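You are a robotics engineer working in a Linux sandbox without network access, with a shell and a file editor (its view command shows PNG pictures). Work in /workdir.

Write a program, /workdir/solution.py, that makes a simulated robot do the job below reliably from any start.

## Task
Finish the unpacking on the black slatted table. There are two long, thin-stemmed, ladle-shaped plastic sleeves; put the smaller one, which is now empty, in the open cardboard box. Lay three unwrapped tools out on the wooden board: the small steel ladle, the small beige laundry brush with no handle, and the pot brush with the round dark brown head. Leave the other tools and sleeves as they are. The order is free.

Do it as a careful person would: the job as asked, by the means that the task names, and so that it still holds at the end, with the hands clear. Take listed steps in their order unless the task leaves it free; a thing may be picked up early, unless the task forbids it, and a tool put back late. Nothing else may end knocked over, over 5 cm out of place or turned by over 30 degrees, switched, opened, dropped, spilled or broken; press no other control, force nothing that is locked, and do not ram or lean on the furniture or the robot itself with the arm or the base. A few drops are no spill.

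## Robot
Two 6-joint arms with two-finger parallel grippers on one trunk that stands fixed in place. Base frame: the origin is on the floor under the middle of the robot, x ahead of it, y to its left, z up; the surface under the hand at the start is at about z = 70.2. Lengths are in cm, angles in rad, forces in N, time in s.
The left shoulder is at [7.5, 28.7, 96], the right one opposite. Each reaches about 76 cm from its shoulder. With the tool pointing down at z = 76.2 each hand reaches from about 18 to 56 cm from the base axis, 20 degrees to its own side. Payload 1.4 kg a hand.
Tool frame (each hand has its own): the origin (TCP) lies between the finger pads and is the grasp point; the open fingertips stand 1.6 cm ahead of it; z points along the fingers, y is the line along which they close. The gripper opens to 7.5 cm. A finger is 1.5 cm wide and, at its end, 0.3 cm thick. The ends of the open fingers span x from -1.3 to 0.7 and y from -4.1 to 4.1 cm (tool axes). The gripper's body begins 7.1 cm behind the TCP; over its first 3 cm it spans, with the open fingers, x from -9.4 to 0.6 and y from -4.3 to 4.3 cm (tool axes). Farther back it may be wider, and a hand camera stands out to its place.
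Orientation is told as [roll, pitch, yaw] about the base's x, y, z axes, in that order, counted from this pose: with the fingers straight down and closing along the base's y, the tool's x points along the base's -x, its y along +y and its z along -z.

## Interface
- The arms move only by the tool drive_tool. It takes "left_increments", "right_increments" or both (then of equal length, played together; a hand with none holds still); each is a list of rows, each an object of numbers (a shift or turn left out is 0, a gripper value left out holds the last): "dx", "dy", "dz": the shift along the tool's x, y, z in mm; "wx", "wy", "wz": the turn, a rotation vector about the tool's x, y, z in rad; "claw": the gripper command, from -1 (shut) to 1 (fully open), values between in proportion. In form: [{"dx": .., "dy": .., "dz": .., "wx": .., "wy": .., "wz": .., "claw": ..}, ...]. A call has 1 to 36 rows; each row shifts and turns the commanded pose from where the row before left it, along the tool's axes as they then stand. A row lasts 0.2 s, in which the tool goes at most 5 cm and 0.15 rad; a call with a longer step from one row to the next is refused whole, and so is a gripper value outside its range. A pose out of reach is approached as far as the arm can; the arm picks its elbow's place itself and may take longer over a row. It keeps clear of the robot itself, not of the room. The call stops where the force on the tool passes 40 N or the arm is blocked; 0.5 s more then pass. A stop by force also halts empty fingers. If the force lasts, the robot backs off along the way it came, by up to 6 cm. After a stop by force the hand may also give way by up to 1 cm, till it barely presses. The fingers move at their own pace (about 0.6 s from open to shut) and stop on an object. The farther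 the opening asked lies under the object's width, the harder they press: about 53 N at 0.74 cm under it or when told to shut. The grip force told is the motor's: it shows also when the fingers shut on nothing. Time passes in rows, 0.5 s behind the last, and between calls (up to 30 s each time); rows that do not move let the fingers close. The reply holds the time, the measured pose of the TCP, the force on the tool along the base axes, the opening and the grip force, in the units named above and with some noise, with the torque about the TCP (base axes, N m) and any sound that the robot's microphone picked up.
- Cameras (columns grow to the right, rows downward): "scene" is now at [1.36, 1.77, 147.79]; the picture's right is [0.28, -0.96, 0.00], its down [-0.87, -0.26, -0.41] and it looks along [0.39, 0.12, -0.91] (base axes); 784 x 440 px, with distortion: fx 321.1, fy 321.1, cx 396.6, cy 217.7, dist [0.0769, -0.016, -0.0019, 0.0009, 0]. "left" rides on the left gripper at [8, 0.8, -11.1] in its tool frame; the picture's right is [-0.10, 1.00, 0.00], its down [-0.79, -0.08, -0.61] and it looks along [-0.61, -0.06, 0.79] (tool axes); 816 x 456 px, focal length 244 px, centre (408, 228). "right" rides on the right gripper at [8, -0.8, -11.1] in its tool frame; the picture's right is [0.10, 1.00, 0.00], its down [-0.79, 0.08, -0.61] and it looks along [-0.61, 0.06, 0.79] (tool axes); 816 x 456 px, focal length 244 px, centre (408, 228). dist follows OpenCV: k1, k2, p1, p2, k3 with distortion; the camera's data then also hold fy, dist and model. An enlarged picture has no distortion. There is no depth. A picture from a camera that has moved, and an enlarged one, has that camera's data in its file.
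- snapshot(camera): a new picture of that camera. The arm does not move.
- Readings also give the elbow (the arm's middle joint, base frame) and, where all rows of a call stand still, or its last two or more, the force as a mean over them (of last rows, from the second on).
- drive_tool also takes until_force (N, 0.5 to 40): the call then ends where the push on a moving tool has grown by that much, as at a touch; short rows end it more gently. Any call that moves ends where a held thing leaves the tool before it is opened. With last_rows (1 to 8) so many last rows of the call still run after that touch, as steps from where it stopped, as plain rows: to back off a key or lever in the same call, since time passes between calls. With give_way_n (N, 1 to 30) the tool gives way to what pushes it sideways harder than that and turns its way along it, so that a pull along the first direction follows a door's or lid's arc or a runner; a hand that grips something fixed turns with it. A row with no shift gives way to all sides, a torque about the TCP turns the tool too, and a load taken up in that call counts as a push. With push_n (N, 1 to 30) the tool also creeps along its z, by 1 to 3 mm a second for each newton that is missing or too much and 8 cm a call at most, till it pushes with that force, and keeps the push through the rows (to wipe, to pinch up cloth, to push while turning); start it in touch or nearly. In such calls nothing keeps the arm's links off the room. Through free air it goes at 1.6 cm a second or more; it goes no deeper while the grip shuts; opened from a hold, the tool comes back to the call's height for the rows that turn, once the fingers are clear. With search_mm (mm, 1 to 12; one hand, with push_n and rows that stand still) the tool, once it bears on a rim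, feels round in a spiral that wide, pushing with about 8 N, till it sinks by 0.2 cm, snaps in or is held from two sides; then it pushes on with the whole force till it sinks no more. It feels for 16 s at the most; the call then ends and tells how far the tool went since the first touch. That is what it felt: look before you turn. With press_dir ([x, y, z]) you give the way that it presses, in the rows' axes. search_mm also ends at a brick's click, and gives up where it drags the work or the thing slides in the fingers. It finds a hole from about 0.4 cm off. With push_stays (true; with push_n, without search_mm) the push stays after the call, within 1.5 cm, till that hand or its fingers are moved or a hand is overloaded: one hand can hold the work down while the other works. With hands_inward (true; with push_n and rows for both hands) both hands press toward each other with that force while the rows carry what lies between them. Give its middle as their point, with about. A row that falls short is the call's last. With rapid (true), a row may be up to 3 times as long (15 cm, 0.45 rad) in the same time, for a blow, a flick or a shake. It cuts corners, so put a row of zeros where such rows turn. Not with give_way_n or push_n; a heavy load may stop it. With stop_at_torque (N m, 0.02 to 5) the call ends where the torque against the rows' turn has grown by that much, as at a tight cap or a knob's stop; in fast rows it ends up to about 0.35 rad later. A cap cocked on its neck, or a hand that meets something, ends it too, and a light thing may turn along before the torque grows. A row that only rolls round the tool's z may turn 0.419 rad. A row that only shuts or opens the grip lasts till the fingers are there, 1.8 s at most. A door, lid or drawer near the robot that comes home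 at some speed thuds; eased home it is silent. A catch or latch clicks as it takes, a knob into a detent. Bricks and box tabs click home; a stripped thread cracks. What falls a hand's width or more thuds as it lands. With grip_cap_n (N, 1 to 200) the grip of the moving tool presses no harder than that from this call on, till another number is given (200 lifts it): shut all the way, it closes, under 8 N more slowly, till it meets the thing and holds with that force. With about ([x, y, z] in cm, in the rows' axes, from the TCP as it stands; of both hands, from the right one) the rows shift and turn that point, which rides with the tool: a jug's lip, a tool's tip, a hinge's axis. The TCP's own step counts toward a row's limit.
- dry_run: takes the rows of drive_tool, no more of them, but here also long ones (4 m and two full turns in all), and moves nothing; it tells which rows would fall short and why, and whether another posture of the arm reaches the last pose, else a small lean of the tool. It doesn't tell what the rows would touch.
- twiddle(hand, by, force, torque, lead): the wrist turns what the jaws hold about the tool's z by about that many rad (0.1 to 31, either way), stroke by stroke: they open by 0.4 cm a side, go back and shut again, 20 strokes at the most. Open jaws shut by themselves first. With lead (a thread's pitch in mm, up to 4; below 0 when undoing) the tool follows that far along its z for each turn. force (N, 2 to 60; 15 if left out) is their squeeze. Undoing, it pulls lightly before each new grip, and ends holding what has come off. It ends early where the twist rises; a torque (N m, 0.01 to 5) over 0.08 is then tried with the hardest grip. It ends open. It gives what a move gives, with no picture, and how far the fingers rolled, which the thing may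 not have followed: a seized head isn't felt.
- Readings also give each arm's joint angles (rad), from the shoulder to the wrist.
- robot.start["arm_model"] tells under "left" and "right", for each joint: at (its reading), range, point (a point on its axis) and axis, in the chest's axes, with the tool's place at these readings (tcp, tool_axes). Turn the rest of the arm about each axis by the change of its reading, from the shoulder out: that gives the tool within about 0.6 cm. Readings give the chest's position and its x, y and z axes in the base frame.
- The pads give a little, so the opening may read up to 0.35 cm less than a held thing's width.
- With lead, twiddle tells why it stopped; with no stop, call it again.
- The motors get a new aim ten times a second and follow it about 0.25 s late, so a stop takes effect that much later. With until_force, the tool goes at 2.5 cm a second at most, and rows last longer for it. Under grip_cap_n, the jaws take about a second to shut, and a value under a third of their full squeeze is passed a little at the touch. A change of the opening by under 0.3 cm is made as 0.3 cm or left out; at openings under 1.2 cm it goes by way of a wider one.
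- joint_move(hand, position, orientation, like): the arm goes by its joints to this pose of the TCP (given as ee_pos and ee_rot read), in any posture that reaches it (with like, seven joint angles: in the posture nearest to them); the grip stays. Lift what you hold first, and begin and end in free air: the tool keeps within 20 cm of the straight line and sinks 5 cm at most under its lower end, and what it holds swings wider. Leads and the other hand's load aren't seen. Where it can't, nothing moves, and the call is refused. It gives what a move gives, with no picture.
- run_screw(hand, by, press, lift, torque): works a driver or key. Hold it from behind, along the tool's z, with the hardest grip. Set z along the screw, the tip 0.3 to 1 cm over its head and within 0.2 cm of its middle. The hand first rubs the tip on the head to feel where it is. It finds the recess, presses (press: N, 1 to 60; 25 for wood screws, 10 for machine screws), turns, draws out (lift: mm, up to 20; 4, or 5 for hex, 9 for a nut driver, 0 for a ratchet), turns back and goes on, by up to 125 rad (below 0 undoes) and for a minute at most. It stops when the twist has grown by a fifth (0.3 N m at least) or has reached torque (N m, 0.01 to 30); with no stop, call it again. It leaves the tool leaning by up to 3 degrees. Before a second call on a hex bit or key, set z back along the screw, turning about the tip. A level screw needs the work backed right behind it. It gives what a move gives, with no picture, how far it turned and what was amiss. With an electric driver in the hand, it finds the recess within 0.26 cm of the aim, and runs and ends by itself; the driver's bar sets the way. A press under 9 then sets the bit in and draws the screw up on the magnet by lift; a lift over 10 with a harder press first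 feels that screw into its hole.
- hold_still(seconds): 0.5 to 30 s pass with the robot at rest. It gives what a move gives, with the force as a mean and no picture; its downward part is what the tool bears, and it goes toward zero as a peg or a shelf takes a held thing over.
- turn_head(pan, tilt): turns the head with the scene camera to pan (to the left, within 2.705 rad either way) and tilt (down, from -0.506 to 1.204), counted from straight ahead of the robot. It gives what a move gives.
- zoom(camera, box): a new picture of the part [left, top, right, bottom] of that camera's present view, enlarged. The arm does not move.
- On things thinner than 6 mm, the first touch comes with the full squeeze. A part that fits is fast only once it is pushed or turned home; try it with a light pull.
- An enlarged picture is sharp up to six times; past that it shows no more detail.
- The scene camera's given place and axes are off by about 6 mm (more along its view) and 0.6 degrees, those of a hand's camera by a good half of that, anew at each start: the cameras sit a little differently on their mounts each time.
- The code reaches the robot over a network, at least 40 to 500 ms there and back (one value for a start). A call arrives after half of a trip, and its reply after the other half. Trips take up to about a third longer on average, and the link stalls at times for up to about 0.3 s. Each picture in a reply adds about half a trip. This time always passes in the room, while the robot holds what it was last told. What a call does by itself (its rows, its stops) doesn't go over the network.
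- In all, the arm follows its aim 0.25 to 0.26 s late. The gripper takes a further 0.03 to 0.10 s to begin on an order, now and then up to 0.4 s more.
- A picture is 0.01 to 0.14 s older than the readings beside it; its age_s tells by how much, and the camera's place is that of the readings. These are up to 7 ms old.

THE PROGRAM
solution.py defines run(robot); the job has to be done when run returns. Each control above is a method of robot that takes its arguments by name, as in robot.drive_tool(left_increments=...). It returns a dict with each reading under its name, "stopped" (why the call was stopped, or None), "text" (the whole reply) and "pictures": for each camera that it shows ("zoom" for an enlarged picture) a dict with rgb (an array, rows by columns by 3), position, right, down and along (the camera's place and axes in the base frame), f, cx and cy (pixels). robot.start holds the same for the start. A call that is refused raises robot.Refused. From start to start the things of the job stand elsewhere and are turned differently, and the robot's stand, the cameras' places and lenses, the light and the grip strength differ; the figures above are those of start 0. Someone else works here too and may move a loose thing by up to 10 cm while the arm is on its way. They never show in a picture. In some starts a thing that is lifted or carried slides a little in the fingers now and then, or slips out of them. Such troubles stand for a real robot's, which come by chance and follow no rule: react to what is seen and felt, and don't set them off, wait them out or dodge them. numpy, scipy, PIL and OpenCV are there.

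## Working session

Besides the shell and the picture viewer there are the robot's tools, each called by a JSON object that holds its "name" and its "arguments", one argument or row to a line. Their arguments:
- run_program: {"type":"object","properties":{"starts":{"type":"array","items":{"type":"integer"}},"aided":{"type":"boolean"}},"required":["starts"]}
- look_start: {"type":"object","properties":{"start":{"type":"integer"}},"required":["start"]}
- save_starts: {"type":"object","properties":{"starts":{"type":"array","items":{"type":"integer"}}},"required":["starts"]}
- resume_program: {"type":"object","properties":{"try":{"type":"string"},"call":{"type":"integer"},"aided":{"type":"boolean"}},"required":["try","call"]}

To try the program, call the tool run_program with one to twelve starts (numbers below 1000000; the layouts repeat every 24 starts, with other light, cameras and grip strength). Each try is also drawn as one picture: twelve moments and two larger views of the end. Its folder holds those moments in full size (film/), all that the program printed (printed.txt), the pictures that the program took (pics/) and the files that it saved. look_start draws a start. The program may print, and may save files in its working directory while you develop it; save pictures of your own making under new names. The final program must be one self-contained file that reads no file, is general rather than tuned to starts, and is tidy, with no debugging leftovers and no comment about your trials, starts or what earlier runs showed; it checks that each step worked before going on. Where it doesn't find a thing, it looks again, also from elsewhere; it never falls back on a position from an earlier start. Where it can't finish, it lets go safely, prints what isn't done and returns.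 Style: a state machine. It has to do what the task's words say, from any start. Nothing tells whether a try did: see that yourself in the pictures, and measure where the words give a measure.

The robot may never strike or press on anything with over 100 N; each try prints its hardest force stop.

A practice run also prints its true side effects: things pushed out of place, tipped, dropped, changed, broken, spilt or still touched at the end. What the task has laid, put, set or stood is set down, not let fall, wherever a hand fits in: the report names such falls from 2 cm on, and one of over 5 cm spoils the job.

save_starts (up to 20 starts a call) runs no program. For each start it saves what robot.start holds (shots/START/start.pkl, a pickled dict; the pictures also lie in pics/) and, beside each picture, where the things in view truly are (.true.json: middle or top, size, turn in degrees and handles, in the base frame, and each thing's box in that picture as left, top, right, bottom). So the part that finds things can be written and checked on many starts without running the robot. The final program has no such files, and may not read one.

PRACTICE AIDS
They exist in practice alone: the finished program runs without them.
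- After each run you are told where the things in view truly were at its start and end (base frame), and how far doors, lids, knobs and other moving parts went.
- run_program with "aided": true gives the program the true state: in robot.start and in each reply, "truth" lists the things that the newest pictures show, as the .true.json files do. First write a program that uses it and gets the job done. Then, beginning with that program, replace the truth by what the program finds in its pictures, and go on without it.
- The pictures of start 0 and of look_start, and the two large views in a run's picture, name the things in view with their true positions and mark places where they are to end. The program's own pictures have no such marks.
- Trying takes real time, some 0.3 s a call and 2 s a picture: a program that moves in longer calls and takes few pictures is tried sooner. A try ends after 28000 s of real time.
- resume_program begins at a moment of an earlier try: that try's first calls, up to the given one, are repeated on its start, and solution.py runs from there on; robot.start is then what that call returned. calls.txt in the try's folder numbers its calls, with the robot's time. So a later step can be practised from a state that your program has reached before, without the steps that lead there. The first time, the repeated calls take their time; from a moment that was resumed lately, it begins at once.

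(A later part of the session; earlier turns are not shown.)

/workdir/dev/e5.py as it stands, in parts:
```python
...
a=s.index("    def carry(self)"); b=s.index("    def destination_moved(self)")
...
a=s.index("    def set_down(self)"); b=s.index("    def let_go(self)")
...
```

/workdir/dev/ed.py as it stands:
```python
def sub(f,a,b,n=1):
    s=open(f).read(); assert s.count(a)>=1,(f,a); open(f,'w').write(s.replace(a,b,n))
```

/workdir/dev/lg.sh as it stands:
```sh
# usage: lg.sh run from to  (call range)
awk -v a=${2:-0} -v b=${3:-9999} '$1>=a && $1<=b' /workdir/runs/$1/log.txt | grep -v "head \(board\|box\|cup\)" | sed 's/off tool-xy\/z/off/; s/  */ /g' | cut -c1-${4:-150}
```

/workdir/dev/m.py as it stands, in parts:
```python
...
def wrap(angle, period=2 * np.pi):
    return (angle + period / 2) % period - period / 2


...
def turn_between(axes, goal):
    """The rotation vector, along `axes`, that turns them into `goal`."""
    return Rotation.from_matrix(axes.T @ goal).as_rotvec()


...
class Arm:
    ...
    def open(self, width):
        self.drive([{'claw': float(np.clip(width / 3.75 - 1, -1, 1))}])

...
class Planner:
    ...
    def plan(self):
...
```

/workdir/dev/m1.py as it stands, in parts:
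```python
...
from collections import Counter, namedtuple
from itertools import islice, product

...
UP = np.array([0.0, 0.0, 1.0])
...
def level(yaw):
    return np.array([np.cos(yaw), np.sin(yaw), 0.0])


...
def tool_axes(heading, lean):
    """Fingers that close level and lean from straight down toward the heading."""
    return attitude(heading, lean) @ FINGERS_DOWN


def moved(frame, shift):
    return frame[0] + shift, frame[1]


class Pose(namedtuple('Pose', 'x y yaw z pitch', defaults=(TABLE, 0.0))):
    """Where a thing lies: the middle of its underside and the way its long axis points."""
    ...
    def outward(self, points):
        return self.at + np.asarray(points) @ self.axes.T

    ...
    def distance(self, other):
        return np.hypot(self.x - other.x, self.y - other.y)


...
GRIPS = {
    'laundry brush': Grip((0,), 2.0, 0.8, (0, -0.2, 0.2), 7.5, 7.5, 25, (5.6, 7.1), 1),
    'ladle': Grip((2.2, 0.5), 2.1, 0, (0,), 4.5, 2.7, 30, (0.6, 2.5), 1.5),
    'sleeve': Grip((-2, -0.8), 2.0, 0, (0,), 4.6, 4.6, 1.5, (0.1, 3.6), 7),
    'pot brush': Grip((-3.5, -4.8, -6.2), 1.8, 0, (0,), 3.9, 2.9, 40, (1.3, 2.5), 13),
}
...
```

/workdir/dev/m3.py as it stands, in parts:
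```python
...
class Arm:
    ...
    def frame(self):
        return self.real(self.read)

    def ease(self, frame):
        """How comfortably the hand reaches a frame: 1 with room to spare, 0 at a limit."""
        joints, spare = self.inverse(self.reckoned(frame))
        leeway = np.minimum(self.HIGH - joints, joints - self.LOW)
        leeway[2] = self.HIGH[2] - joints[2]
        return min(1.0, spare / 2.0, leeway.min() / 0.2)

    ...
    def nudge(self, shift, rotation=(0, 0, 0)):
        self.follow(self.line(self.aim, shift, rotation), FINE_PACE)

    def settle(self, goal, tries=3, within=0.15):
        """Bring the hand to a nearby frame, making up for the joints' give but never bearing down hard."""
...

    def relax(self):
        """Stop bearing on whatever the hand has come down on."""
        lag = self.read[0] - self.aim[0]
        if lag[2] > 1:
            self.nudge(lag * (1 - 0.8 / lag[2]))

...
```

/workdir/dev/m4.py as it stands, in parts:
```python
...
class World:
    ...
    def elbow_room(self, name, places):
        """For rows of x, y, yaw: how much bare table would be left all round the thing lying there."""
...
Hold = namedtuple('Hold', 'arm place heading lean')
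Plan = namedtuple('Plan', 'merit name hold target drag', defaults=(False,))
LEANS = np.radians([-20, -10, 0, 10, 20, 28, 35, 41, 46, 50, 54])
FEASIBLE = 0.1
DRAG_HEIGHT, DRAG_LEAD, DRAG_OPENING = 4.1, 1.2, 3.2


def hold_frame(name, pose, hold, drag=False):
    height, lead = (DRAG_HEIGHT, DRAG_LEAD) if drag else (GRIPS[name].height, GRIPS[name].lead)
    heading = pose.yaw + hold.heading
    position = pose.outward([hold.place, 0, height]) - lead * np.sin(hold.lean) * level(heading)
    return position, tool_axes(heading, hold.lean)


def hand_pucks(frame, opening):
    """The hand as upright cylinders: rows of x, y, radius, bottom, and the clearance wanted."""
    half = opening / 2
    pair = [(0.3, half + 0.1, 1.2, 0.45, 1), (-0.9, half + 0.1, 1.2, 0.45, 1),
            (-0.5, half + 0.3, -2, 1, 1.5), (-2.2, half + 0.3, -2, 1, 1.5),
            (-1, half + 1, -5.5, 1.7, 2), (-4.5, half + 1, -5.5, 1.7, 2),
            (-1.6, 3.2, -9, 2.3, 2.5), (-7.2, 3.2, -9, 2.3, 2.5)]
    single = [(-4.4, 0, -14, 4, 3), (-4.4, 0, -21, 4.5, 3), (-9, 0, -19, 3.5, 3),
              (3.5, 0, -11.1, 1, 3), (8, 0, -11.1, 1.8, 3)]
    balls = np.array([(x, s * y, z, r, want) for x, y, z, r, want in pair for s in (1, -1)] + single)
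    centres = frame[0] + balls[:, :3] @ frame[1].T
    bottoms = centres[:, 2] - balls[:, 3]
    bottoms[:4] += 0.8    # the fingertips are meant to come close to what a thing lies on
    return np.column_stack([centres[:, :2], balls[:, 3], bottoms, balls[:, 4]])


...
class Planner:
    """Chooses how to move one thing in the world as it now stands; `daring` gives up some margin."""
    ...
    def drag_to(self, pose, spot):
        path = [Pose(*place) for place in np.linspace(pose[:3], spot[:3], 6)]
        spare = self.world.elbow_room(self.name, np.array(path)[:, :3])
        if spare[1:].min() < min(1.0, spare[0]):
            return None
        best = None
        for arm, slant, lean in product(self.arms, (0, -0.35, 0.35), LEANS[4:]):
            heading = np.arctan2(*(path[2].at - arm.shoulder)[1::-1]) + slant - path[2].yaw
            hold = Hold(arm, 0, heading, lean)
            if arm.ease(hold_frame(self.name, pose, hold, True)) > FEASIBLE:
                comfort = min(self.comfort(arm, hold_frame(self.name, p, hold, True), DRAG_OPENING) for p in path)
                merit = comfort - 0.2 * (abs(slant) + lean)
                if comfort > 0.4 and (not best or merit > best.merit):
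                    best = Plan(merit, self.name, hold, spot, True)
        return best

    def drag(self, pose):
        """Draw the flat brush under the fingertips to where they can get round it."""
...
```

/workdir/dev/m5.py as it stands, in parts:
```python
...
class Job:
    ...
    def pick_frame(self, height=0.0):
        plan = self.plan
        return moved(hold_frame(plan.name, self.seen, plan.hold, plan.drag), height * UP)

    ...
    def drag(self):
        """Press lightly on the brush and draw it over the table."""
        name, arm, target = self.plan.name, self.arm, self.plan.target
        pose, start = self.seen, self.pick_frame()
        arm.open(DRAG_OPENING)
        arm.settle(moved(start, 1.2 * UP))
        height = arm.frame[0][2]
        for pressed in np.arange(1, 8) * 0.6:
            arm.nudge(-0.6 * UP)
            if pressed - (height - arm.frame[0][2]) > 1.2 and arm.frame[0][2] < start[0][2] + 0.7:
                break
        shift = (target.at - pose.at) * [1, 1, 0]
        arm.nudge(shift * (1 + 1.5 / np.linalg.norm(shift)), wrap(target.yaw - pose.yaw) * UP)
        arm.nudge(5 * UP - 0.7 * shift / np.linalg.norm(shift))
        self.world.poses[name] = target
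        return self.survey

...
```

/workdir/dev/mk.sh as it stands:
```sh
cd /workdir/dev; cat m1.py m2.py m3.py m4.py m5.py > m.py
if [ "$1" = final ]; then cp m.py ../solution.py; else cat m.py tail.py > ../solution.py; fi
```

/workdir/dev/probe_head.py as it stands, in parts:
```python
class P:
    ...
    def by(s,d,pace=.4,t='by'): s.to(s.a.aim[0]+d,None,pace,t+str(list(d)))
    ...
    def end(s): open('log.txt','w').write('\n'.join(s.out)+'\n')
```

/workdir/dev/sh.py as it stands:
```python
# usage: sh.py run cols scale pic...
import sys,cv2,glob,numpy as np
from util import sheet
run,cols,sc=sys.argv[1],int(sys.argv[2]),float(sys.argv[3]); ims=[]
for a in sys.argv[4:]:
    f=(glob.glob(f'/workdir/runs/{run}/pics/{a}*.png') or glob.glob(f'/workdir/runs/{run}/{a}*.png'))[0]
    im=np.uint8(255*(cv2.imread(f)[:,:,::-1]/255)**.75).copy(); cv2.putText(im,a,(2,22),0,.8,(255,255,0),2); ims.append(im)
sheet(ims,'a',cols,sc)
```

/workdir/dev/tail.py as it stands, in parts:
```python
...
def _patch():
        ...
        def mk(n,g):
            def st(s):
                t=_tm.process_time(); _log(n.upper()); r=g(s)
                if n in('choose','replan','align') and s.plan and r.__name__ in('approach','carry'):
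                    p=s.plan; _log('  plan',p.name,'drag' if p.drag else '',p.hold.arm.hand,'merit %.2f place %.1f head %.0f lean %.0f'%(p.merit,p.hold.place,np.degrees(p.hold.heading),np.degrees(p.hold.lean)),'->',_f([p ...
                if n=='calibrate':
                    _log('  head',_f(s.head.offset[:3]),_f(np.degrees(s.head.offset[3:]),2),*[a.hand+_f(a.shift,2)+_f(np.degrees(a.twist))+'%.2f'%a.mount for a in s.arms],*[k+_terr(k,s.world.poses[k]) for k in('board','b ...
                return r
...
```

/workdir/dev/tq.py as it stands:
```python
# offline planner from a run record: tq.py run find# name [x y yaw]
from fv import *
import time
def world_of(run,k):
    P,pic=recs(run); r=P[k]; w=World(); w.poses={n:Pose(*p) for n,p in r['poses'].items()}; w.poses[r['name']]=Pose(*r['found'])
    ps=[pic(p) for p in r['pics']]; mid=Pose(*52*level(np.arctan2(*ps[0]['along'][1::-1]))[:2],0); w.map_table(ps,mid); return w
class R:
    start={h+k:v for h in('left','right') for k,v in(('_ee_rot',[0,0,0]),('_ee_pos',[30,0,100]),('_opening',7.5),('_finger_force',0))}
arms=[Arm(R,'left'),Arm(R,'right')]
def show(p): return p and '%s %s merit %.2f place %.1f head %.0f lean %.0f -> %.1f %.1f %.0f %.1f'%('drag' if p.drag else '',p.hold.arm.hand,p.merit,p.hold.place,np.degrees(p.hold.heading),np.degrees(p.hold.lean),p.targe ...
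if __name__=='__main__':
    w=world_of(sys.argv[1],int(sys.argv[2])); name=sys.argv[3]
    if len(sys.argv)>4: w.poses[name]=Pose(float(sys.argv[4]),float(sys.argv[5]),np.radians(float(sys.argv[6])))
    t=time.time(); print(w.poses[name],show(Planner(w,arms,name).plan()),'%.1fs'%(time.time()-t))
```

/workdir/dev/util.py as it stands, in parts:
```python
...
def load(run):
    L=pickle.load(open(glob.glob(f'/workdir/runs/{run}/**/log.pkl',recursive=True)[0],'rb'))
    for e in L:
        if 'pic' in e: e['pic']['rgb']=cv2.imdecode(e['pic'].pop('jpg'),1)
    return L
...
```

View /workdir/pics/a.png

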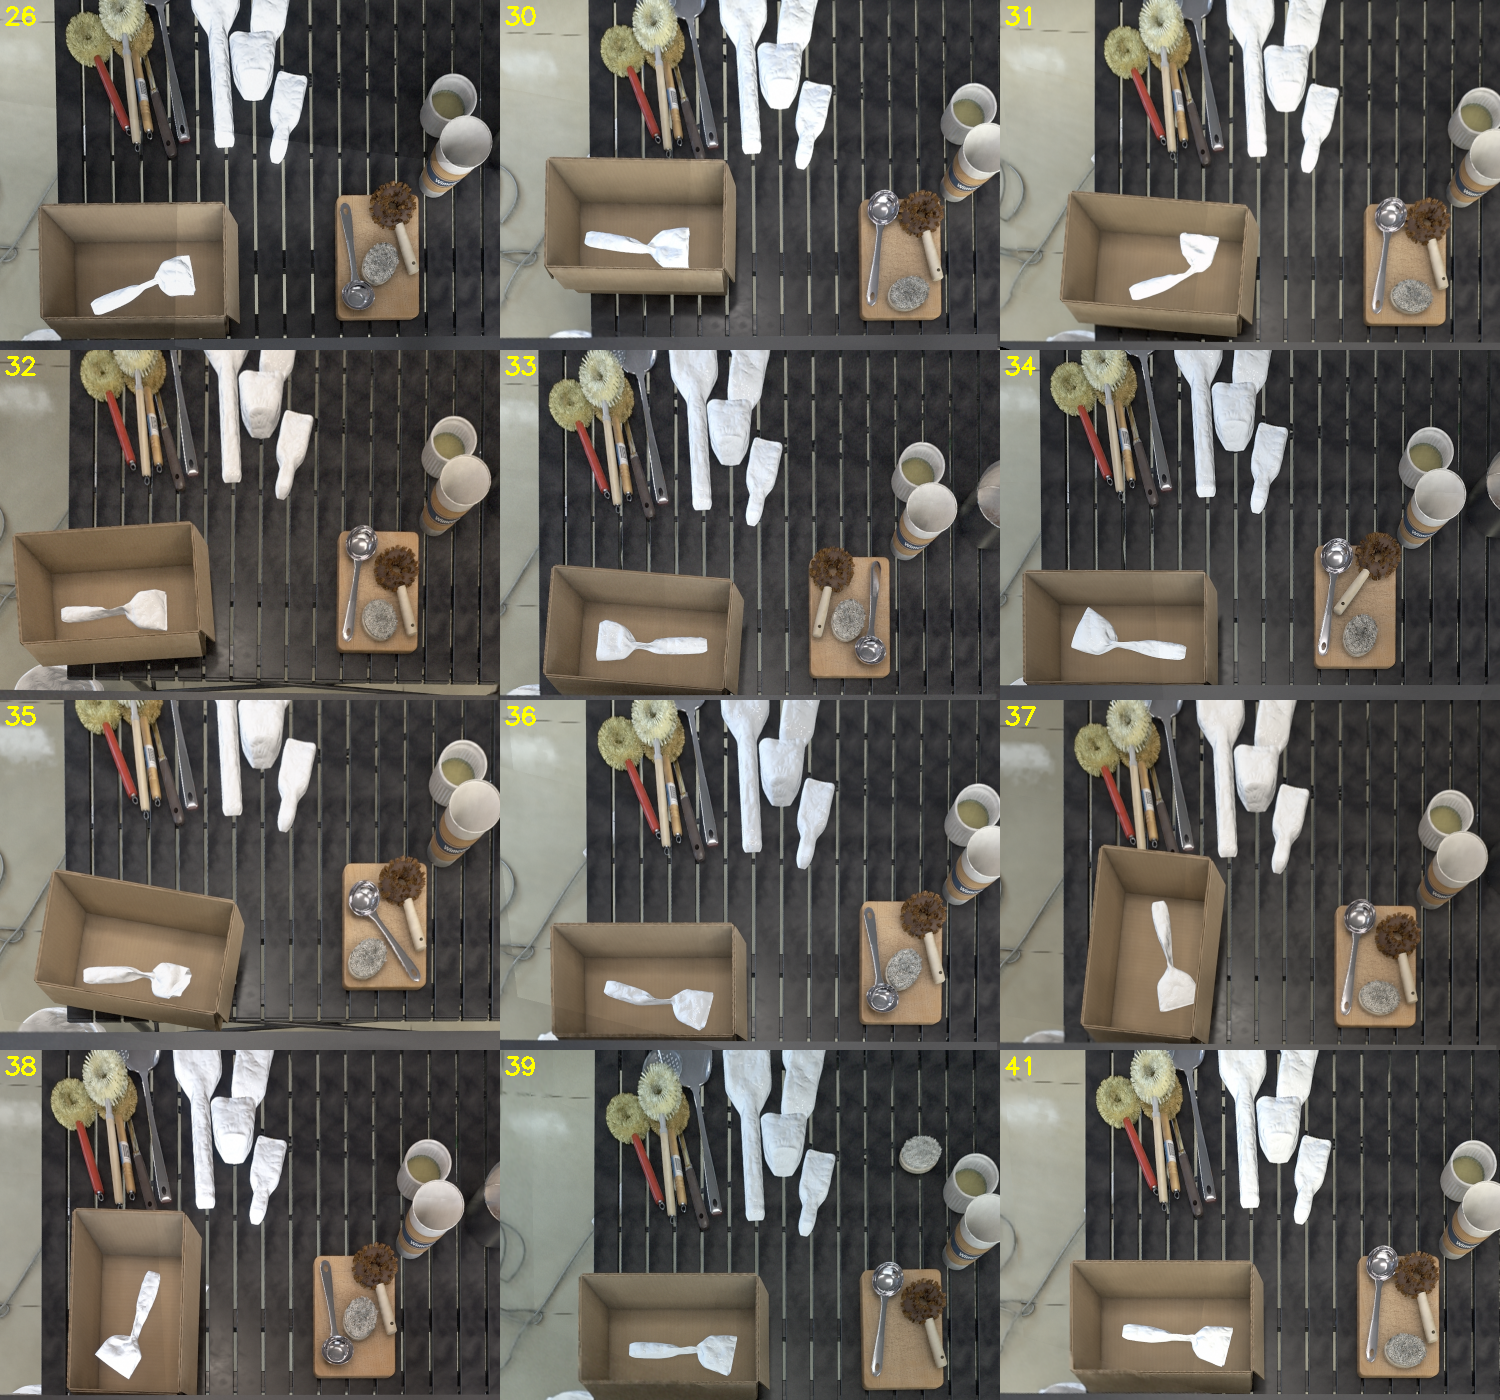

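```bash
cd /workdir/dev && sh lg.sh 045_start39 21 135 | grep -v "head \(sleeve\|ladle\|pot\)" | grep -v "SURVEY\|CHOOSE\|APPROACH\|ALIGN" | cut -c1-140
```

```text
 21 37.5 find#10 head laundry brush [0.88] [64.6 -34.6 77.2 70.2] err [0.6 -0.6 -1.8]
 21 37.5 plan laundry brush drag right merit 0.90 place 0.0 head -80 lean 28 -> [58.0 -29.0 77.2 70.2] cpu 1.2
 24 81.2 settle [64.0 -34.6 80.3] off [0.09 -0.11 0.13] rot [0.1 -0.5 0.0] lag [0.1 -0.2 0.6]
 25 81.2 fit#12 [64.6 -34.5 79.9 70.4 -0.0] err [0.6 -0.5 0.9]
 26 83.6 settle [64.0 -34.5 77.9] off [0.07 -0.01 0.09] rot [0.0 0.6 -0.2] lag [0.2 -0.2 0.6]
 27 83.6 fit#13 None 
 27 83.6 find#14 hand laundry brush [0.02, 0.68] [75.0 -37.4 45.0 70.2] err [1.5 -0.2 -33.0]
 27 83.6 fit#15 [74.1 -37.7 79.2 70.7 -0.2] err [0.6 -0.5 1.2]
 27 83.6 plan laundry brush drag right merit 0.44 place 0.0 head -83 lean 50 -> [58.0 -29.0 79.2 70.2] cpu 2.8
 30 91.2 settle [73.2 -37.7 80.3] off [-0.09 -0.01 -0.12] rot [-0.0 0.2 -0.2] lag [0.3 0.2 0.8]
 31 91.2 fit#16 [74.1 -38.2 81.0 70.9 0.1] err [0.6 -1.0 3.0]
 34 95.9 settle [73.2 -38.1 78.4] off [-0.04 0.07 0.01] rot [-0.3 0.2 0.0] lag [0.0 0.2 -0.0]
 35 95.9 fit#17 [74.0 -38.1 82.3 71.0 -0.0] err [0.5 -0.9 4.3]
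 35 95.9 settle [73.1 -38.1 78.5] off [0.04 -0.01 -0.04] rot [0.6 0.2 0.8] lag [0.0 0.2 -0.0]
 35 95.9 DRAG
 39 101.8 settle [73.1 -38.1 76.3] off [-0.13 0.04 -0.30] rot [-0.6 0.4 -0.1] lag [0.3 0.1 0.7]
 52 124.4 find#23 head laundry brush [0.02, 0.88] [73.4 -37.5 82.3 70.2] err [0.7 -0.6 -0.7]
 52 124.4 plan laundry brush drag right merit 0.56 place 0.0 head -86 lean 50 -> [58.0 -29.0 82.3 70.2] cpu 1.1
 55 142.1 settle [72.4 -37.5 80.3] off [0.01 0.09 -0.40] rot [-0.1 0.0 -0.1] lag [0.3 -0.2 0.7]
 56 142.1 fit#25 [73.3 -37.4 83.5 70.9 -0.4] err [0.6 -0.5 0.5]
 57 144.2 settle [72.4 -37.3 78.4] off [-0.09 0.10 0.04] rot [0.2 0.3 0.1] lag [0.2 -0.1 0.7]
 58 144.2 fit#26 [73.3 -37.4 84.4 70.9 -0.5] err [0.6 -0.5 1.4]
 61 148.0 settle [72.3 -37.4 78.4] off [-0.08 0.05 -0.30] rot [-0.2 0.2 -0.2] lag [0.2 0.2 0.2]
 61 148.0 DRAG
 65 153.1 settle [72.3 -37.4 76.2] off [0.12 -0.09 -0.12] rot [-0.1 -0.2 -0.0] lag [0.3 0.1 0.8]
 71 166.2 SHIFT wooden board [-0.5 0.1 0.0] [57.69, -29.15, 72.86] [17.3, 58.73, 101.23]
 79 175.8 find#32 head laundry brush [0.02, 0.87] [72.3 -37.0 82.3 70.2] err [0.7 -0.7 -0.7]
 79 175.8 plan laundry brush drag right merit 0.69 place 0.0 head -86 lean 46 -> [58.0 -29.0 82.3 70.2] cpu 1.1
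 82 193.5 settle [71.5 -37.0 80.3] off [-0.22 -0.02 -0.56] rot [-0.0 0.5 0.0] lag [0.2 -0.1 0.3]
 83 193.5 fit#34 [72.2 -36.9 84.2 70.8 -0.5] err [0.6 -0.6 1.2]
 86 198.0 settle [71.4 -36.9 78.3] off [0.12 -0.13 -0.16] rot [-0.1 0.1 -0.1] lag [0.2 -0.2 0.6]
 87 198.0 fit#35 [72.2 -37.0 85.4 70.8 -0.5] err [0.6 -0.7 2.4]
 90 202.4 settle [71.3 -37.0 78.3] off [-0.20 -0.01 -0.36] rot [0.0 0.2 -0.0] lag [-0.4 0.4 -1.6]
 90 202.4 DRAG
 94 208.2 settle [71.3 -37.0 76.1] off [0.10 -0.02 0.20] rot [0.1 -0.2 0.1] lag [0.3 -0.2 1.0]
108 230.6 find#41 head laundry brush [0.02, 0.88] [72.4 -37.3 91.3 70.2] err [0.6 -0.7 -3.7]
108 230.6 plan laundry brush drag right merit 0.64 place 0.0 head -97 lean 46 -> [56.0 -33.0 91.3 70.2] cpu 1.2
111 248.0 settle [71.6 -37.2 80.3] off [0.03 -0.08 0.05] rot [0.1 -0.4 0.2] lag [0.2 -0.2 1.0]
112 248.0 fit#43 [72.5 -37.2 92.8 70.8 -1.1] err [0.7 -0.6 -2.2]
115 252.2 settle [71.6 -37.0 78.3] off [-0.06 -0.01 -0.34] rot [0.1 0.3 0.0] lag [0.1 -0.2 0.2]
116 252.2 fit#44 [72.4 -37.2 92.3 70.9 -1.3] err [0.6 -0.6 -2.7]
119 256.4 settle [71.5 -37.0 78.4] off [0.02 0.01 0.12] rot [-0.0 -0.3 0.0] lag [-0.3 -0.1 -1.1]
119 256.4 DRAG
123 261.9 settle [71.5 -37.0 76.2] off [-0.35 0.05 -0.94] rot [0.0 0.8 0.1] lag [-0.2 -0.1 -0.4]
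135 282.6 find#50 head laundry brush [0.02, 0.88] [72.2 -37.4 88.3 70.2] err [0.7 -0.6 -5.7]
135 282.6 plan laundry brush drag right merit 0.75 place 0.0 head -101 lean 46 -> [60.0 -31.0 108.3 70.2] cpu 1.3
```

```bash
cd /workdir/dev && cat > pc.py <<'E'

def run(robot):
    p=P(robot)
    def look(): p.look('laundry brush',cam='right')
    try:
        p.a.aim=p.a.read[0]-[.3,.1,.7],p.a.read[1]
        look()
        for k in range(5): p.by([0,0,-.6],pace=.8)
        look()
        for k in range(7): p.by([-1.5,.8,0],pace=.8); look()
    finally: p.end()
E
cat m1.py m2.py m3.py probe_head.py pc.py > ../solution.py; sed -n 36,50p ../runs/045_start39/calls.txt
```

```text
36 97.8 s drive_tool
37 99.7 s drive_tool
38 100.7 s drive_tool
39 101.8 s drive_tool
40 102.8 s drive_tool
41 104.0 s drive_tool
42 105.0 s drive_tool
43 106.0 s drive_tool
44 114.0 s drive_tool
45 116.1 s drive_tool
46 118.5 s drive_tool
47 124.4 s drive_tool
48 124.7 s snapshot
49 125.2 s zoom
50 125.7 s zoom
```

{"name": "resume_program", "arguments": {
  "try": "045_start39",
  "call": 39,
  "aided": true
}}

```text
start 39: the program ran to its end; ended at 121 s after 21 calls; force stops 0; side effects: none; picture: runs/046_start39/film.png
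truly, at the start (base frame, cm): sauce ladle sleeve middle [54.9, -8.5, 70.9]; dispatch carton middle [29.7, 11.8, 76.7], turned -90.0 degrees; sauce ladle middle [23.5, -14.1, 70.6], turned -26.0 degrees; wooden board middle [35.0, -33.0, 71.3], turned 0.0 degrees; laundry brush middle [64.0, -34.0, 71.4], turned 79.0 degrees; coir pot brush middle [72.7, 22.1, 74.6], turned 16.0 degrees; paper cup middle [50.5, -45.0, 75.8], turned -90.0 degrees
truly, at the end (base frame, cm): sauce ladle sleeve middle [54.9, -8.5, 70.9]; dispatch carton middle [29.7, 11.8, 76.7], turned -90.0 degrees; sauce ladle middle [23.5, -14.1, 70.6], turned -26.0 degrees; wooden board middle [35.0, -33.0, 71.3], turned 0.0 degrees; laundry brush middle [73.2, -37.5, 71.4], turned 74.0 degrees; coir pot brush middle [72.7, 22.1, 74.6], turned 16.0 degrees; oil dish middle [63.5, -46.5, 72.5], turned -90.0 degrees; flat brush sleeve middle [62.8, -15.0, 71.0]; paper cup middle [50.5, -45.0, 75.8], turned -90.0 degrees; laundry brush sleeve middle [72.3, -8.9, 71.7]; shoe brush sleeve middle [87.8, -12.7, 71.4]; burnt milk pan middle [57.0, -70.0, 75.1], turned -80.0 degrees; ladle sleeve middle [74.9, -2.3, 71.1]; wok turner middle [77.0, 7.9, 71.1], turned 10.0 degrees; skimmer middle [74.2, 12.1, 71.3], turned 15.0 degrees
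```

```bash
cd /workdir/dev && cut -c1-200 ../runs/046_start39/log.txt;  python3 sh.py 046_start39 3 .62 $(ls ../runs/046_start39/pics | grep png | tail -9 | head -6 | sed 's/.png//')
```

```text
101.8 start [ 73.3 -37.9  76. ] off [0. 0. 0.] F [-10.3, 2.1, 2.6] lag [ 1  2 -4  3  0  0] sp 1.1 op 3.15 0.0 
   TRUE [73.5, -37.2, 71.4] 78.0 0 [70.2, 72.6]
103.2 by[0, 0, -0.6] [ 73.1 -38.   75.4] off [0.1 0.1 0.6] F [-16.3, 2.4, 3.9] lag [ -2  -4  40 -44   1  -1] sp 1.1 op 3.15 0.0 
104.2 by[0, 0, -0.6] [ 73.4 -38.   75.3] off [0.4 0.  1.1] F [-2.6, 1.1, 1.6] lag [ -1   1  42 -40  -1  -1] sp 1.1 op 3.15 0.0 
105.2 by[0, 0, -0.6] [ 73.4 -38.   74.9] off [ 0.4 -0.   1.4] F [-8.0, 1.3, 2.6] lag [ -1   9  34 -35  -1  -1] sp 1.1 op 3.15 0.0 
106.2 by[0, 0, -0.6] [ 73.8 -38.1  74.9] off [ 0.7 -0.1  1.9] F [-8.3, 0.9, 2.8] lag [ -1  15  32 -22  -1  -1] sp 1.1 op 3.15 0.0 
107.2 by[0, 0, -0.6] [ 74.1 -38.1  74.8] off [ 1.1 -0.1  2.5] F [2.5, 0.6, 1.6] lag [-1 20 33 -9 -1 -1] sp 1.0 op 3.15 0.0 
   TRUE [73.5, -37.2, 71.4] 78.0 0 [70.2, 72.6]
109.1 by[-1.5, 0.8, 0] [ 73.4 -37.8  74.9] off [ 1.9 -0.5  2.5] F [13.8, -2.5, -0.3] lag [ 4  1 53 21 -1  0] sp 2.4 op 3.15 0.0 
   TRUE [73.5, -37.2, 71.4] 78.0 0 [70.2, 72.6]
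110.9 by[-1.5, 0.8, 0] [ 71.9 -37.   74.8] off [ 1.9 -0.5  2.5] F [11.8, -2.3, 0.0] lag [ 6  6 45 30 -7  7] sp 4.0 op 3.15 0.0 
   TRUE [73.5, -37.2, 71.4] 78.0 0 [70.2, 72.6]
112.9 by[-1.5, 0.8, 0] [ 70.5 -36.1  74.8] off [ 2.  -0.5  2.4] F [11.4, -2.1, -1.5] lag [ 5  6 43 30 -9  7] sp 5.5 op 3.15 0.2 
   TRUE [73.5, -37.2, 71.4] 78.0 0 [70.2, 72.6]
114.8 by[-1.5, 0.8, 0] [ 67.7 -35.2  73. ] off [ 0.7 -0.3  0.6] F [3.0, -0.4, -1.7] lag [ 5 -4 27 -6 -2  3] sp 7.2 op 3.15 0.0 
   TRUE [73.2, -37.5, 71.4] 74.0 0 [70.2, 72.6]
116.6 by[-1.5, 0.8, 0] [ 66.1 -34.4  72.5] off [ 0.6 -0.4  0.2] F [5.8, -1.8, -2.4] lag [  6 -13  34 -12  -4   2] sp 8.6 op 3.15 0.2 
   TRUE [73.2, -37.5, 71.4] 74.0 0 [70.2, 72.6]
118.5 by[-1.5, 0.8, 0] [ 64.6 -33.6  72.5] off [ 0.6 -0.3  0.1] F [5.1, -1.0, -1.8] lag [  6 -14  29 -10  -4   2] sp 10.2 op 3.15 0.0 
   TRUE [73.2, -37.5, 71.4] 74.0 0 [70.2, 72.6]
120.3 by[-1.5, 0.8, 0] [ 63.1 -32.6  72.4] off [ 0.6 -0.2  0.1] F [5.6, -1.1, -2.7] lag [  3 -13  28 -11  -2   1] sp 11.7 op 3.15 0.0 
   TRUE [73.2, -37.5, 71.4] 74.0 0 [70.2, 72.6]
```

View /workdir/pics/a.png

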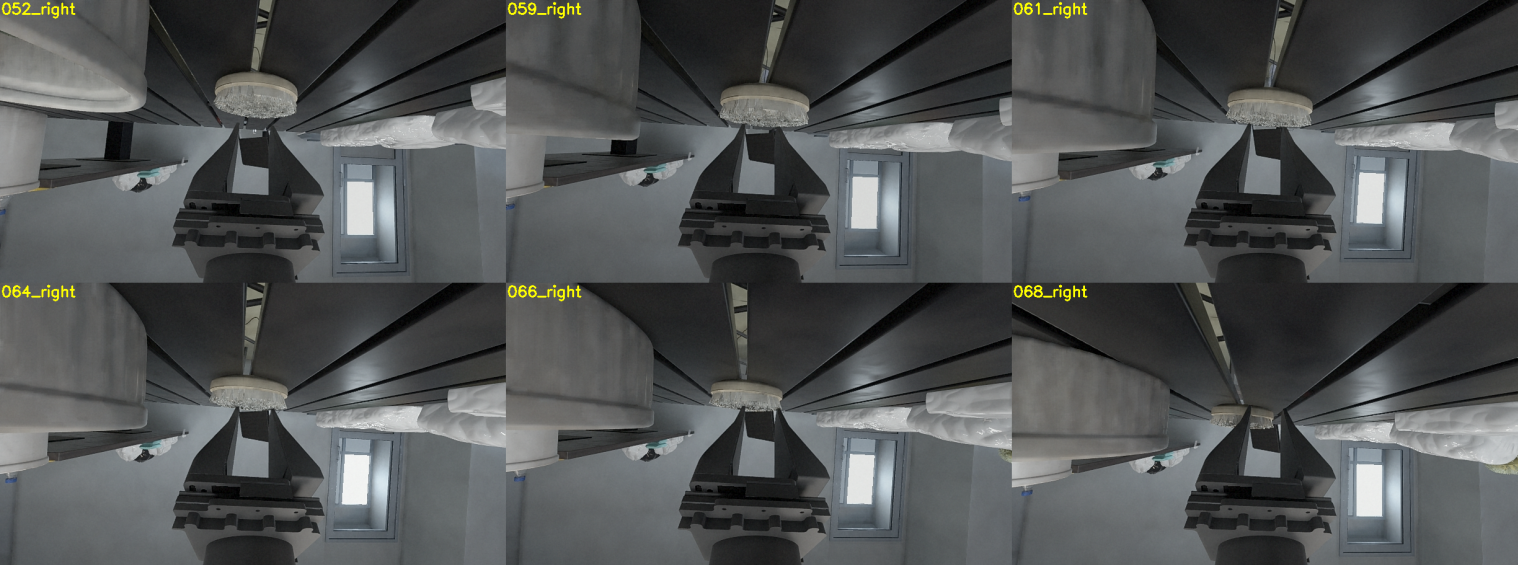

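```bash
cd /workdir/dev && cat > drags.py <<'E'
import glob,re,sys,numpy as np
for f in sorted(glob.glob('/workdir/runs/%s*/log.txt'%(sys.argv[1] if len(sys.argv)>1 else '0[2-9]'))):
    L=open(f).read().split('\n'); plan=at=None; wait=False
    for l in L:
        m=re.search(r'plan laundry brush drag (\w+) merit (\S+) place \S+ head (\S+) lean (\S+) -> \[(.*?)\]',l)
        if m: plan=m.groups()
        m=re.search(r'(?:fit#\d+|find#\d+ \w+ laundry brush \[.*?\]) \[(.*?)\]',l)
        if m:
            p=np.array(m.group(1).split(),float)
            if wait and 'head' in l:
                t=np.array(plan[4].split(),float); print(f.split('/')[-2],plan[0][0],'lean',plan[3],'from',at[:3],'want %.1f got %.1f'%(np.hypot(*(t-at[:4])[:2]),np.hypot(*(p[:2]-at[:2]))),'turn want %.0f got %.0f'%((t[2]-at[2]+90)%180-90,(p[2]-at[2]+90)%180-90)); wait=False
            at=p
        if l.endswith(' DRAG'): wait=True
E
python3 drags.py | sort -k4,4n
```

```text
027_start2 r lean 20 from [ 58.  -27.6  62.2] want 5.0 got 4.3 turn want -3 got -9
041_start26 r lean 20 from [ 57.7 -28.1  63.3] want 5.4 got 5.9 turn want -4 got -4
045_start26 r lean 20 from [ 57.7 -28.   62. ] want 5.3 got 5.6 turn want -3 got -3
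034_start14 r lean 28 from [ 63.3 -20.8 111.5] want 7.3 got 8.0 turn want -6 got -12
035_start15 r lean 28 from [ 64.8 -34.7  80. ] want 8.9 got 9.6 turn want -3 got -6
035_start21 r lean 28 from [ 64.7 -29.8 104.8] want 6.8 got 7.8 turn want 0 got 6
041_start15 r lean 28 from [ 64.8 -34.6  76. ] want 7.7 got 8.9 turn want -5 got -2
041_start19 r lean 28 from [ 62.9 -30.2  59.7] want 3.1 got 3.8 turn want -23 got -20
045_start36 r lean 28 from [ 64.  -34.1  24.6] want 6.5 got 6.7 turn want 8 got 8
035_start18 r lean 35 from [ 64.5 -22.7  89.9] want 4.5 got 5.8 turn want -47 got -41
045_start31 r lean 35 from [ 67.5 -34.  110.4] want 8.1 got 8.9 turn want 1 got 4
045_start38 r lean 35 from [ 67.2 -17.3 104.1] want 11.2 got 12.0 turn want 2 got 2
035_start22 r lean 41 from [  69.2  -32.  -174.2] want 7.2 got 8.0 turn want 2 got 5
045_start31 r lean 41 from [ 69.7 -33.7 103.6] want 9.7 got 2.5 turn want 4 got 8
045_start32 r lean 41 from [ 70.9 -30.5  87.6] want 13.2 got 14.0 turn want -19 got -16
029_start8 r lean 46 from [ 72.7 -31.1 110.4] want 14.1 got 16.3 turn want 7 got 7
035_start23 r lean 46 from [ 70.1 -15.7 105.6] want 14.5 got 13.2 turn want -0 got 9
045_start32 r lean 46 from [ 71.8 -30.7  91.7] want 11.3 got 1.6 turn want 43 got -3
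045_start39 r lean 46 from [ 71.3 -37.4  87.2] want 12.1 got 0.4 turn want 21 got 1
045_start39 r lean 46 from [ 71.6 -37.8  86.4] want 12.6 got 0.4 turn want 22 got 2
045_start39 r lean 46 from [ 72.2 -37.   85.4] want 16.3 got 0.4 turn want -3 got 6
045_start39 r lean 46 from [ 72.2 -37.3  88.5] want 13.7 got 1.0 turn want 20 got -0
045_start39 r lean 46 from [ 72.4 -37.2  92.3] want 16.9 got 0.3 turn want -1 got -4
045_start39 r lean 50 from [ 73.3 -37.4  84.4] want 17.5 got 1.1 turn want -2 got -2
045_start39 r lean 50 from [ 74.  -38.1  82.3] want 18.4 got 0.8 turn want -3 got 0
```

```bash
cd /workdir/dev && python3 - <<'E'
from ed import sub
sub('m4.py','''Plan = namedtuple('Plan', 'merit name hold target drag', defaults=(False,))
LEANS = np.radians([-20, -10, 0, 10, 20, 28, 35, 41, 46, 50, 54])
FEASIBLE = 0.1
DRAG_HEIGHT, DRAG_LEAD, DRAG_OPENING = 4.1, 1.2, 3.2


def hold_frame(name, pose, hold, drag=False):
    height, lead = (DRAG_HEIGHT, DRAG_LEAD) if drag else (GRIPS[name].height, GRIPS[name].lead)
    heading = pose.yaw + hold.heading
    position = pose.outward([hold.place, 0, height]) - lead * np.sin(hold.lean) * level(heading)
    return position, tool_axes(heading, hold.lean)
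''','''Plan = namedtuple('Plan', 'merit name hold target drag', defaults=(None,))
LEANS = np.radians([-20, -10, 0, 10, 20, 28, 35, 41, 46, 50, 54])
FEASIBLE = 0.1

# Ways to draw the flat brush over the table: the pads press on its top, or, where the hand has to
# lean too far for them to bear, the fingers hook over its far rim, `beyond` its middle.
Drag = namedtuple('Drag', 'beyond height opening leans flaw')
DRAGS = (Drag(0.0, 4.1, 3.2, np.radians([20, 28, 35]), 0.0),
         Drag(3.4, 3.0, 5.2, np.radians([41, 46, 50, 54]), 0.1),
         Drag(2.6, 3.5, 5.4, np.radians([54, 58]), 0.4))


def hold_frame(name, pose, hold, drag=None):
    heading = pose.yaw + hold.heading
    ahead = (drag.beyond - 1.2 * np.sin(hold.lean)) if drag else -GRIPS[name].lead * np.sin(hold.lean)
    position = pose.outward([hold.place, 0, (drag or GRIPS[name]).height]) + ahead * level(heading)
    return position, tool_axes(heading, hold.lean)
''')
sub('m4.py','''        for arm, slant, lean in product(self.arms, (0, -0.35, 0.35), LEANS[4:]):
            heading = np.arctan2(*(path[2].at - arm.shoulder)[1::-1]) + slant - path[2].yaw
            hold = Hold(arm, 0, heading, lean)
            if arm.ease(hold_frame(self.name, pose, hold, True)) > FEASIBLE:
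                comfort = min(self.comfort(arm, hold_frame(self.name, p, hold, True), DRAG_OPENING) for p in path)
                merit = comfort - 0.2 * (abs(slant) + lean)
                if comfort > 0.4 and (not best or merit > best.merit):
                    best = Plan(merit, self.name, hold, spot, True)
        return best
''','''        for arm, slant, drag in product(self.arms, (0, -0.35, 0.35), DRAGS):
            heading = np.arctan2(*(path[2].at - arm.shoulder)[1::-1]) + slant
            if drag.beyond and (pose.at - spot.at) @ level(heading) < 0.85 * pose.distance(spot):
                continue
            for hold in (Hold(arm, 0, heading - path[2].yaw, lean) for lean in drag.leans):
                frames = (hold_frame(self.name, place, hold, drag) for place in path)
                comforts = list(takewhile(lambda comfort: comfort > 0.3,
                                          (self.comfort(arm, frame, drag.opening) for frame in frames)))
                if len(comforts) == len(path):
                    merit = min(comforts) - 0.2 * (abs(slant) + hold.lean) - drag.flaw
                    if not best or merit > best.merit:
                        best = Plan(merit, self.name, hold, spot, drag)
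        return best
''')
sub('m1.py','from itertools import islice, product','from itertools import islice, product, takewhile')
sub('m5.py','''        """Press lightly on the brush and draw it over the table."""
        name, arm, target = self.plan.name, self.arm, self.plan.target
        pose, start = self.seen, self.pick_frame()
        arm.open(DRAG_OPENING)
        arm.settle(moved(start, 1.2 * UP))
        height = arm.frame[0][2]
        for pressed in np.arange(1, 8) * 0.6:
            arm.nudge(-0.6 * UP)
            if pressed - (height - arm.frame[0][2]) > 1.2 and arm.frame[0][2] < start[0][2] + 0.7:
                break
''','''        """Press lightly on the brush or hook it, and draw it over the table."""
        name, arm, target = self.plan.name, self.arm, self.plan.target
        pose, start = self.seen, self.pick_frame()
        arm.open(self.plan.drag.opening)
        if self.plan.drag.beyond:
            arm.settle(start, tries=4, within=0.25)
            arm.relax()
        else:
            arm.press_on(start)
''')
sub('m3.py','''    def relax(self):''','''    def press_on(self, goal):
        """Come down to about this frame, till the hand lags enough to bear lightly on what is there."""
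        self.settle(moved(goal, 1.2 * UP))
        height = self.frame[0][2]
        for pressed in np.arange(1, 8) * 0.6:
            self.nudge(-0.6 * UP)
            if pressed - (height - self.frame[0][2]) > 1.2 and self.frame[0][2] < goal[0][2] + 0.7:
                break

    def relax(self):''')
sub('tail.py',"'drag' if p.drag else ''","('hook%.1f'%p.drag.beyond if p.drag.beyond else 'drag') if p.drag else ''")
sub('tq.py',"'drag' if p.drag else ''","('hook%.1f'%p.drag.beyond if p.drag.beyond else 'drag') if p.drag else ''")
sub('drags.py',"plan laundry brush drag (","plan laundry brush (?:drag|hook\\S+) (")
E
sh mk.sh; cat > t13.py <<'E'
from tq import *
w=world_of('045_start39',11); n='laundry brush'
for x,y,a in ((74,-38,82),(73.4,-37.5,82),(72.4,-37,82),(70,-34,104),(67.5,-34,110),(74,-30,90),(75,-30,90),(76,-30,90),(75,-30,45),(76,-30,20),(72,-22,100),(64.6,-34.6,77)):
    w.poses[n]=Pose(x,y,np.radians(a)); t=time.time(); p=Planner(w,arms,n).plan(); d=''
    if not p: p=Planner(w,arms,n,.3).plan(); d='daring'
    print(x,y,a,'r %.1f'%np.hypot(x-6,y+30),d,show(p),'%.1fs'%(time.time()-t))
E
python3 t13.py
```

```text
74 -38 82 r 68.5  hook2.6 right merit -0.15 place 0.0 head -103 lean 58 -> 62.0 -31.0 122 70.2 1.2s
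73.4 -37.5 82 r 67.8  hook2.6 right merit -0.08 place 0.0 head -103 lean 58 -> 62.0 -33.0 122 70.2 1.1s
72.4 -37 82 r 66.8  hook3.4 right merit 0.06 place 0.0 head -102 lean 54 -> 62.0 -31.0 122 70.2 1.2s
70 -34 104 r 64.1  hook3.4 right merit 0.73 place 0.0 head -123 lean 50 -> 64.0 -31.0 144 70.2 1.1s
67.5 -34 110 r 61.6  drag right merit 0.88 place 0.0 head -113 lean 35 -> 60.0 -31.0 110 70.2 1.1s
74 -30 90 r 68.0  hook2.6 right merit -0.07 place 0.0 head -106 lean 58 -> 62.0 -29.0 130 70.2 1.0s
75 -30 90 r 69.0  hook2.6 right merit -0.28 place 0.0 head -93 lean 58 -> 62.0 -27.0 50 70.2 1.4s
76 -30 90 r 70.0 daring None 23.8s
75 -30 45 r 69.0  hook2.6 right merit -0.21 place 0.0 head -44 lean 58 -> 64.0 -27.0 45 70.2 0.9s
76 -30 20 r 70.0   right merit -0.62 place 0.0 head -11 lean 54 -> 43.1 -37.3 54 72.4 12.6s
72 -22 100 r 66.5  hook2.6 right merit 0.34 place 0.0 head -90 lean 54 -> 62.0 -27.0 140 70.2 1.2s
64.6 -34.6 77 r 58.8  drag right merit 0.90 place 0.0 head -80 lean 28 -> 58.0 -31.0 77 70.2 1.0s
```

```bash
cd /workdir/dev && python3 - <<'E'
from ed import sub
sub('m4.py','''def hand_pucks(frame, opening):''','''def drag_frames(name, pose, spot, hold, drag):
    """The hand along a drag; it rights itself as it comes nearer."""
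    leans = np.linspace(hold.lean, min(hold.lean, DRAGS[0].leans[-1]), 6)
    for place, lean in zip(np.linspace(pose, spot, 6), leans):
        yield hold_frame(name, Pose(*place), hold._replace(lean=lean), drag)


def hand_pucks(frame, opening):''')
sub('m4.py','''        path = [Pose(*place) for place in np.linspace(pose[:3], spot[:3], 6)]
        spare = self.world.elbow_room(self.name, np.array(path)[:, :3])
        if spare[1:].min() < min(1.0, spare[0]):
            return None
        best = None
        for arm, slant, drag in product(self.arms, (0, -0.35, 0.35), DRAGS):
            heading = np.arctan2(*(path[2].at - arm.shoulder)[1::-1]) + slant
            if drag.beyond and (pose.at - spot.at) @ level(heading) < 0.85 * pose.distance(spot):
                continue
            for hold in (Hold(arm, 0, heading - path[2].yaw, lean) for lean in drag.leans):
                frames = (hold_frame(self.name, place, hold, drag) for place in path)
                comforts = list(takewhile(lambda comfort: comfort > 0.3,
                                          (self.comfort(arm, frame, drag.opening) for frame in frames)))
''','''        path = np.linspace(pose[:3], spot[:3], 6)
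        spare = self.world.elbow_room(self.name, path)
        if spare[1:].min() < min(1.0, spare[0]):
            return None
        best, midway = None, Pose(*path[2])
        for arm, slant, drag in product(self.arms, (0, -0.35, 0.35), DRAGS):
            heading = np.arctan2(*(midway.at - arm.shoulder)[1::-1]) + slant
            straight_back = spot.yaw == pose.yaw and (pose.at - spot.at) @ level(heading) > 0.85 * pose.distance(spot)
            if drag.beyond and not straight_back:
                continue
            for hold in (Hold(arm, 0, heading - midway.yaw, lean) for lean in drag.leans):
                frames = drag_frames(self.name, pose, spot, hold, drag)
                comforts = list(takewhile(lambda comfort: comfort > 0.3,
                                          (self.comfort(arm, frame, drag.opening) for frame in frames)))
''')
sub('m5.py','''        name, arm, target = self.plan.name, self.arm, self.plan.target
        pose, start = self.seen, self.pick_frame()
        arm.open(self.plan.drag.opening)
        if self.plan.drag.beyond:
            arm.settle(start, tries=4, within=0.25)
            arm.relax()
        else:
            arm.press_on(start)
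        shift = (target.at - pose.at) * [1, 1, 0]
        arm.nudge(shift * (1 + 1.5 / np.linalg.norm(shift)), wrap(target.yaw - pose.yaw) * UP)
''','''        (_, name, hold, target, drag), arm = self.plan, self.arm
        start, end = self.pick_frame(), list(drag_frames(name, self.seen, target, hold, drag))[-1]
        arm.open(drag.opening)
        if drag.beyond:
            arm.settle(start, tries=4, within=0.25)
            arm.relax()
        else:
            arm.press_on(start)
        shift = (end[0] - start[0]) * [1, 1, 0]
        arm.nudge(shift * (1 + 1.0 / np.linalg.norm(shift)), start[1] @ turn_between(start[1], end[1]))
''')
E
sh mk.sh; python3 t13.py
```

```text
74 -38 82 r 68.5  hook2.6 right merit -0.07 place 0.0 head -86 lean 58 -> 58.0 -29.0 82 70.2 1.3s
73.4 -37.5 82 r 67.8  hook2.6 right merit -0.07 place 0.0 head -86 lean 58 -> 58.0 -29.0 82 70.2 1.2s
72.4 -37 82 r 66.8  hook2.6 right merit 0.36 place 0.0 head -86 lean 54 -> 56.0 -29.0 82 70.2 1.3s
70 -34 104 r 64.1  hook3.4 right merit 0.73 place 0.0 head -107 lean 50 -> 58.0 -31.0 104 70.2 1.3s
67.5 -34 110 r 61.6  drag right merit 0.88 place 0.0 head -113 lean 35 -> 60.0 -31.0 110 70.2 1.0s
74 -30 90 r 68.0  hook2.6 right merit -0.07 place 0.0 head -90 lean 58 -> 56.0 -29.0 90 70.2 1.5s
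75 -30 90 r 69.0  hook2.6 right merit -0.20 place 0.0 head -90 lean 58 -> 56.0 -29.0 90 70.2 1.5s
76 -30 90 r 70.0 daring None 23.1s
75 -30 45 r 69.0  hook2.6 right merit -0.21 place 0.0 head -44 lean 58 -> 62.0 -27.0 45 70.2 1.1s
76 -30 20 r 70.0   right merit -0.62 place 0.0 head -11 lean 54 -> 43.1 -37.3 54 72.4 12.0s
72 -22 100 r 66.5  hook2.6 right merit 0.41 place 0.0 head -93 lean 54 -> 56.0 -25.0 100 70.2 1.2s
64.6 -34.6 77 r 58.8  drag right merit 0.90 place 0.0 head -80 lean 28 -> 58.0 -31.0 77 70.2 0.9s
```

```bash
cd /workdir/dev && grep -l "left the tool" ../runs/0[2-9]*/log.txt | while read f; do echo "$(echo $f | cut -d/ -f3): $(grep -E 'plan |left the tool' $f | grep -B1 'left the tool' | sed 's/  */ /g' | cut -d' ' -f2-11 | grep -v '^$' | tr '\n' '|' | cut -c1-200)"; done; python3 - <<'E'
import glob,pickle
for f in sorted(glob.glob('/workdir/runs/*/finds.pkl')):
    P,_=pickle.load(open(f,'rb')); out=[]
    for i,r in enumerate(P):
        t=r['truth'].get('laundry brush')
        if t and t.get('tilt',0)>30 and r['name']=='laundry brush': out.append((i,t['centre'],t['tilt'],bool(r['found']),len(r['pics'])))
    if out: print(f.split('/')[-2],out[:2])
E
```

```text
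027_start3: 21 31.6 plan laundry brush right merit 0.61 place 0.0|37 82.7 PRINT Interrupted in carry: stopped in row 8|--|77 140.5 plan ladle right merit 0.88 place 2.2 head|90 166.3 PRINT Interrupted in carry: s
027_start5: 21 32.2 plan laundry brush right merit 0.85 place 0.0|39 85.3 PRINT Interrupted in carry: stopped in row 13|
029_start6: 289.1 plan pot brush right merit 0.91 place -3.5 head|316.3 PRINT Interrupted in carry: stopped in row 9 (right|
034_start13: 21 35.1 plan laundry brush right merit 0.40 place 0.0|33 86.0 PRINT Interrupted in carry: stopped in row 6|42 97.2 plan laundry brush right merit 0.40 place 0.0|61 127.0 PRINT Interrupted in carry: st
034_start3: 21 32.6 plan laundry brush right merit 0.61 place 0.0|38 87.4 PRINT Interrupted in carry: stopped in row 11|
041_start19: 351.6 plan pot brush right merit 0.43 place -3.5 head|381.7 PRINT Interrupted in carry: stopped in row 10 (right|
041_start26: 189.6 plan sleeve right merit 0.53 place -2.0 head 0|216.8 PRINT Interrupted in grasp: stopped in row 3 (right|
041_start37: 50 117.0 plan sleeve right merit 0.69 place -0.8 head|69 158.9 PRINT Interrupted in set_down: stopped in row 3|
045_start32: 197.4 plan ladle right merit 0.96 place 2.2 head 0|224.9 PRINT Interrupted in carry: stopped in row 14 (right|
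027_start5 [(19, [68.3, -35.6, 73.3], 101, True, 5), (21, [68.3, -35.6, 73.3], 101, False, 1)]
```

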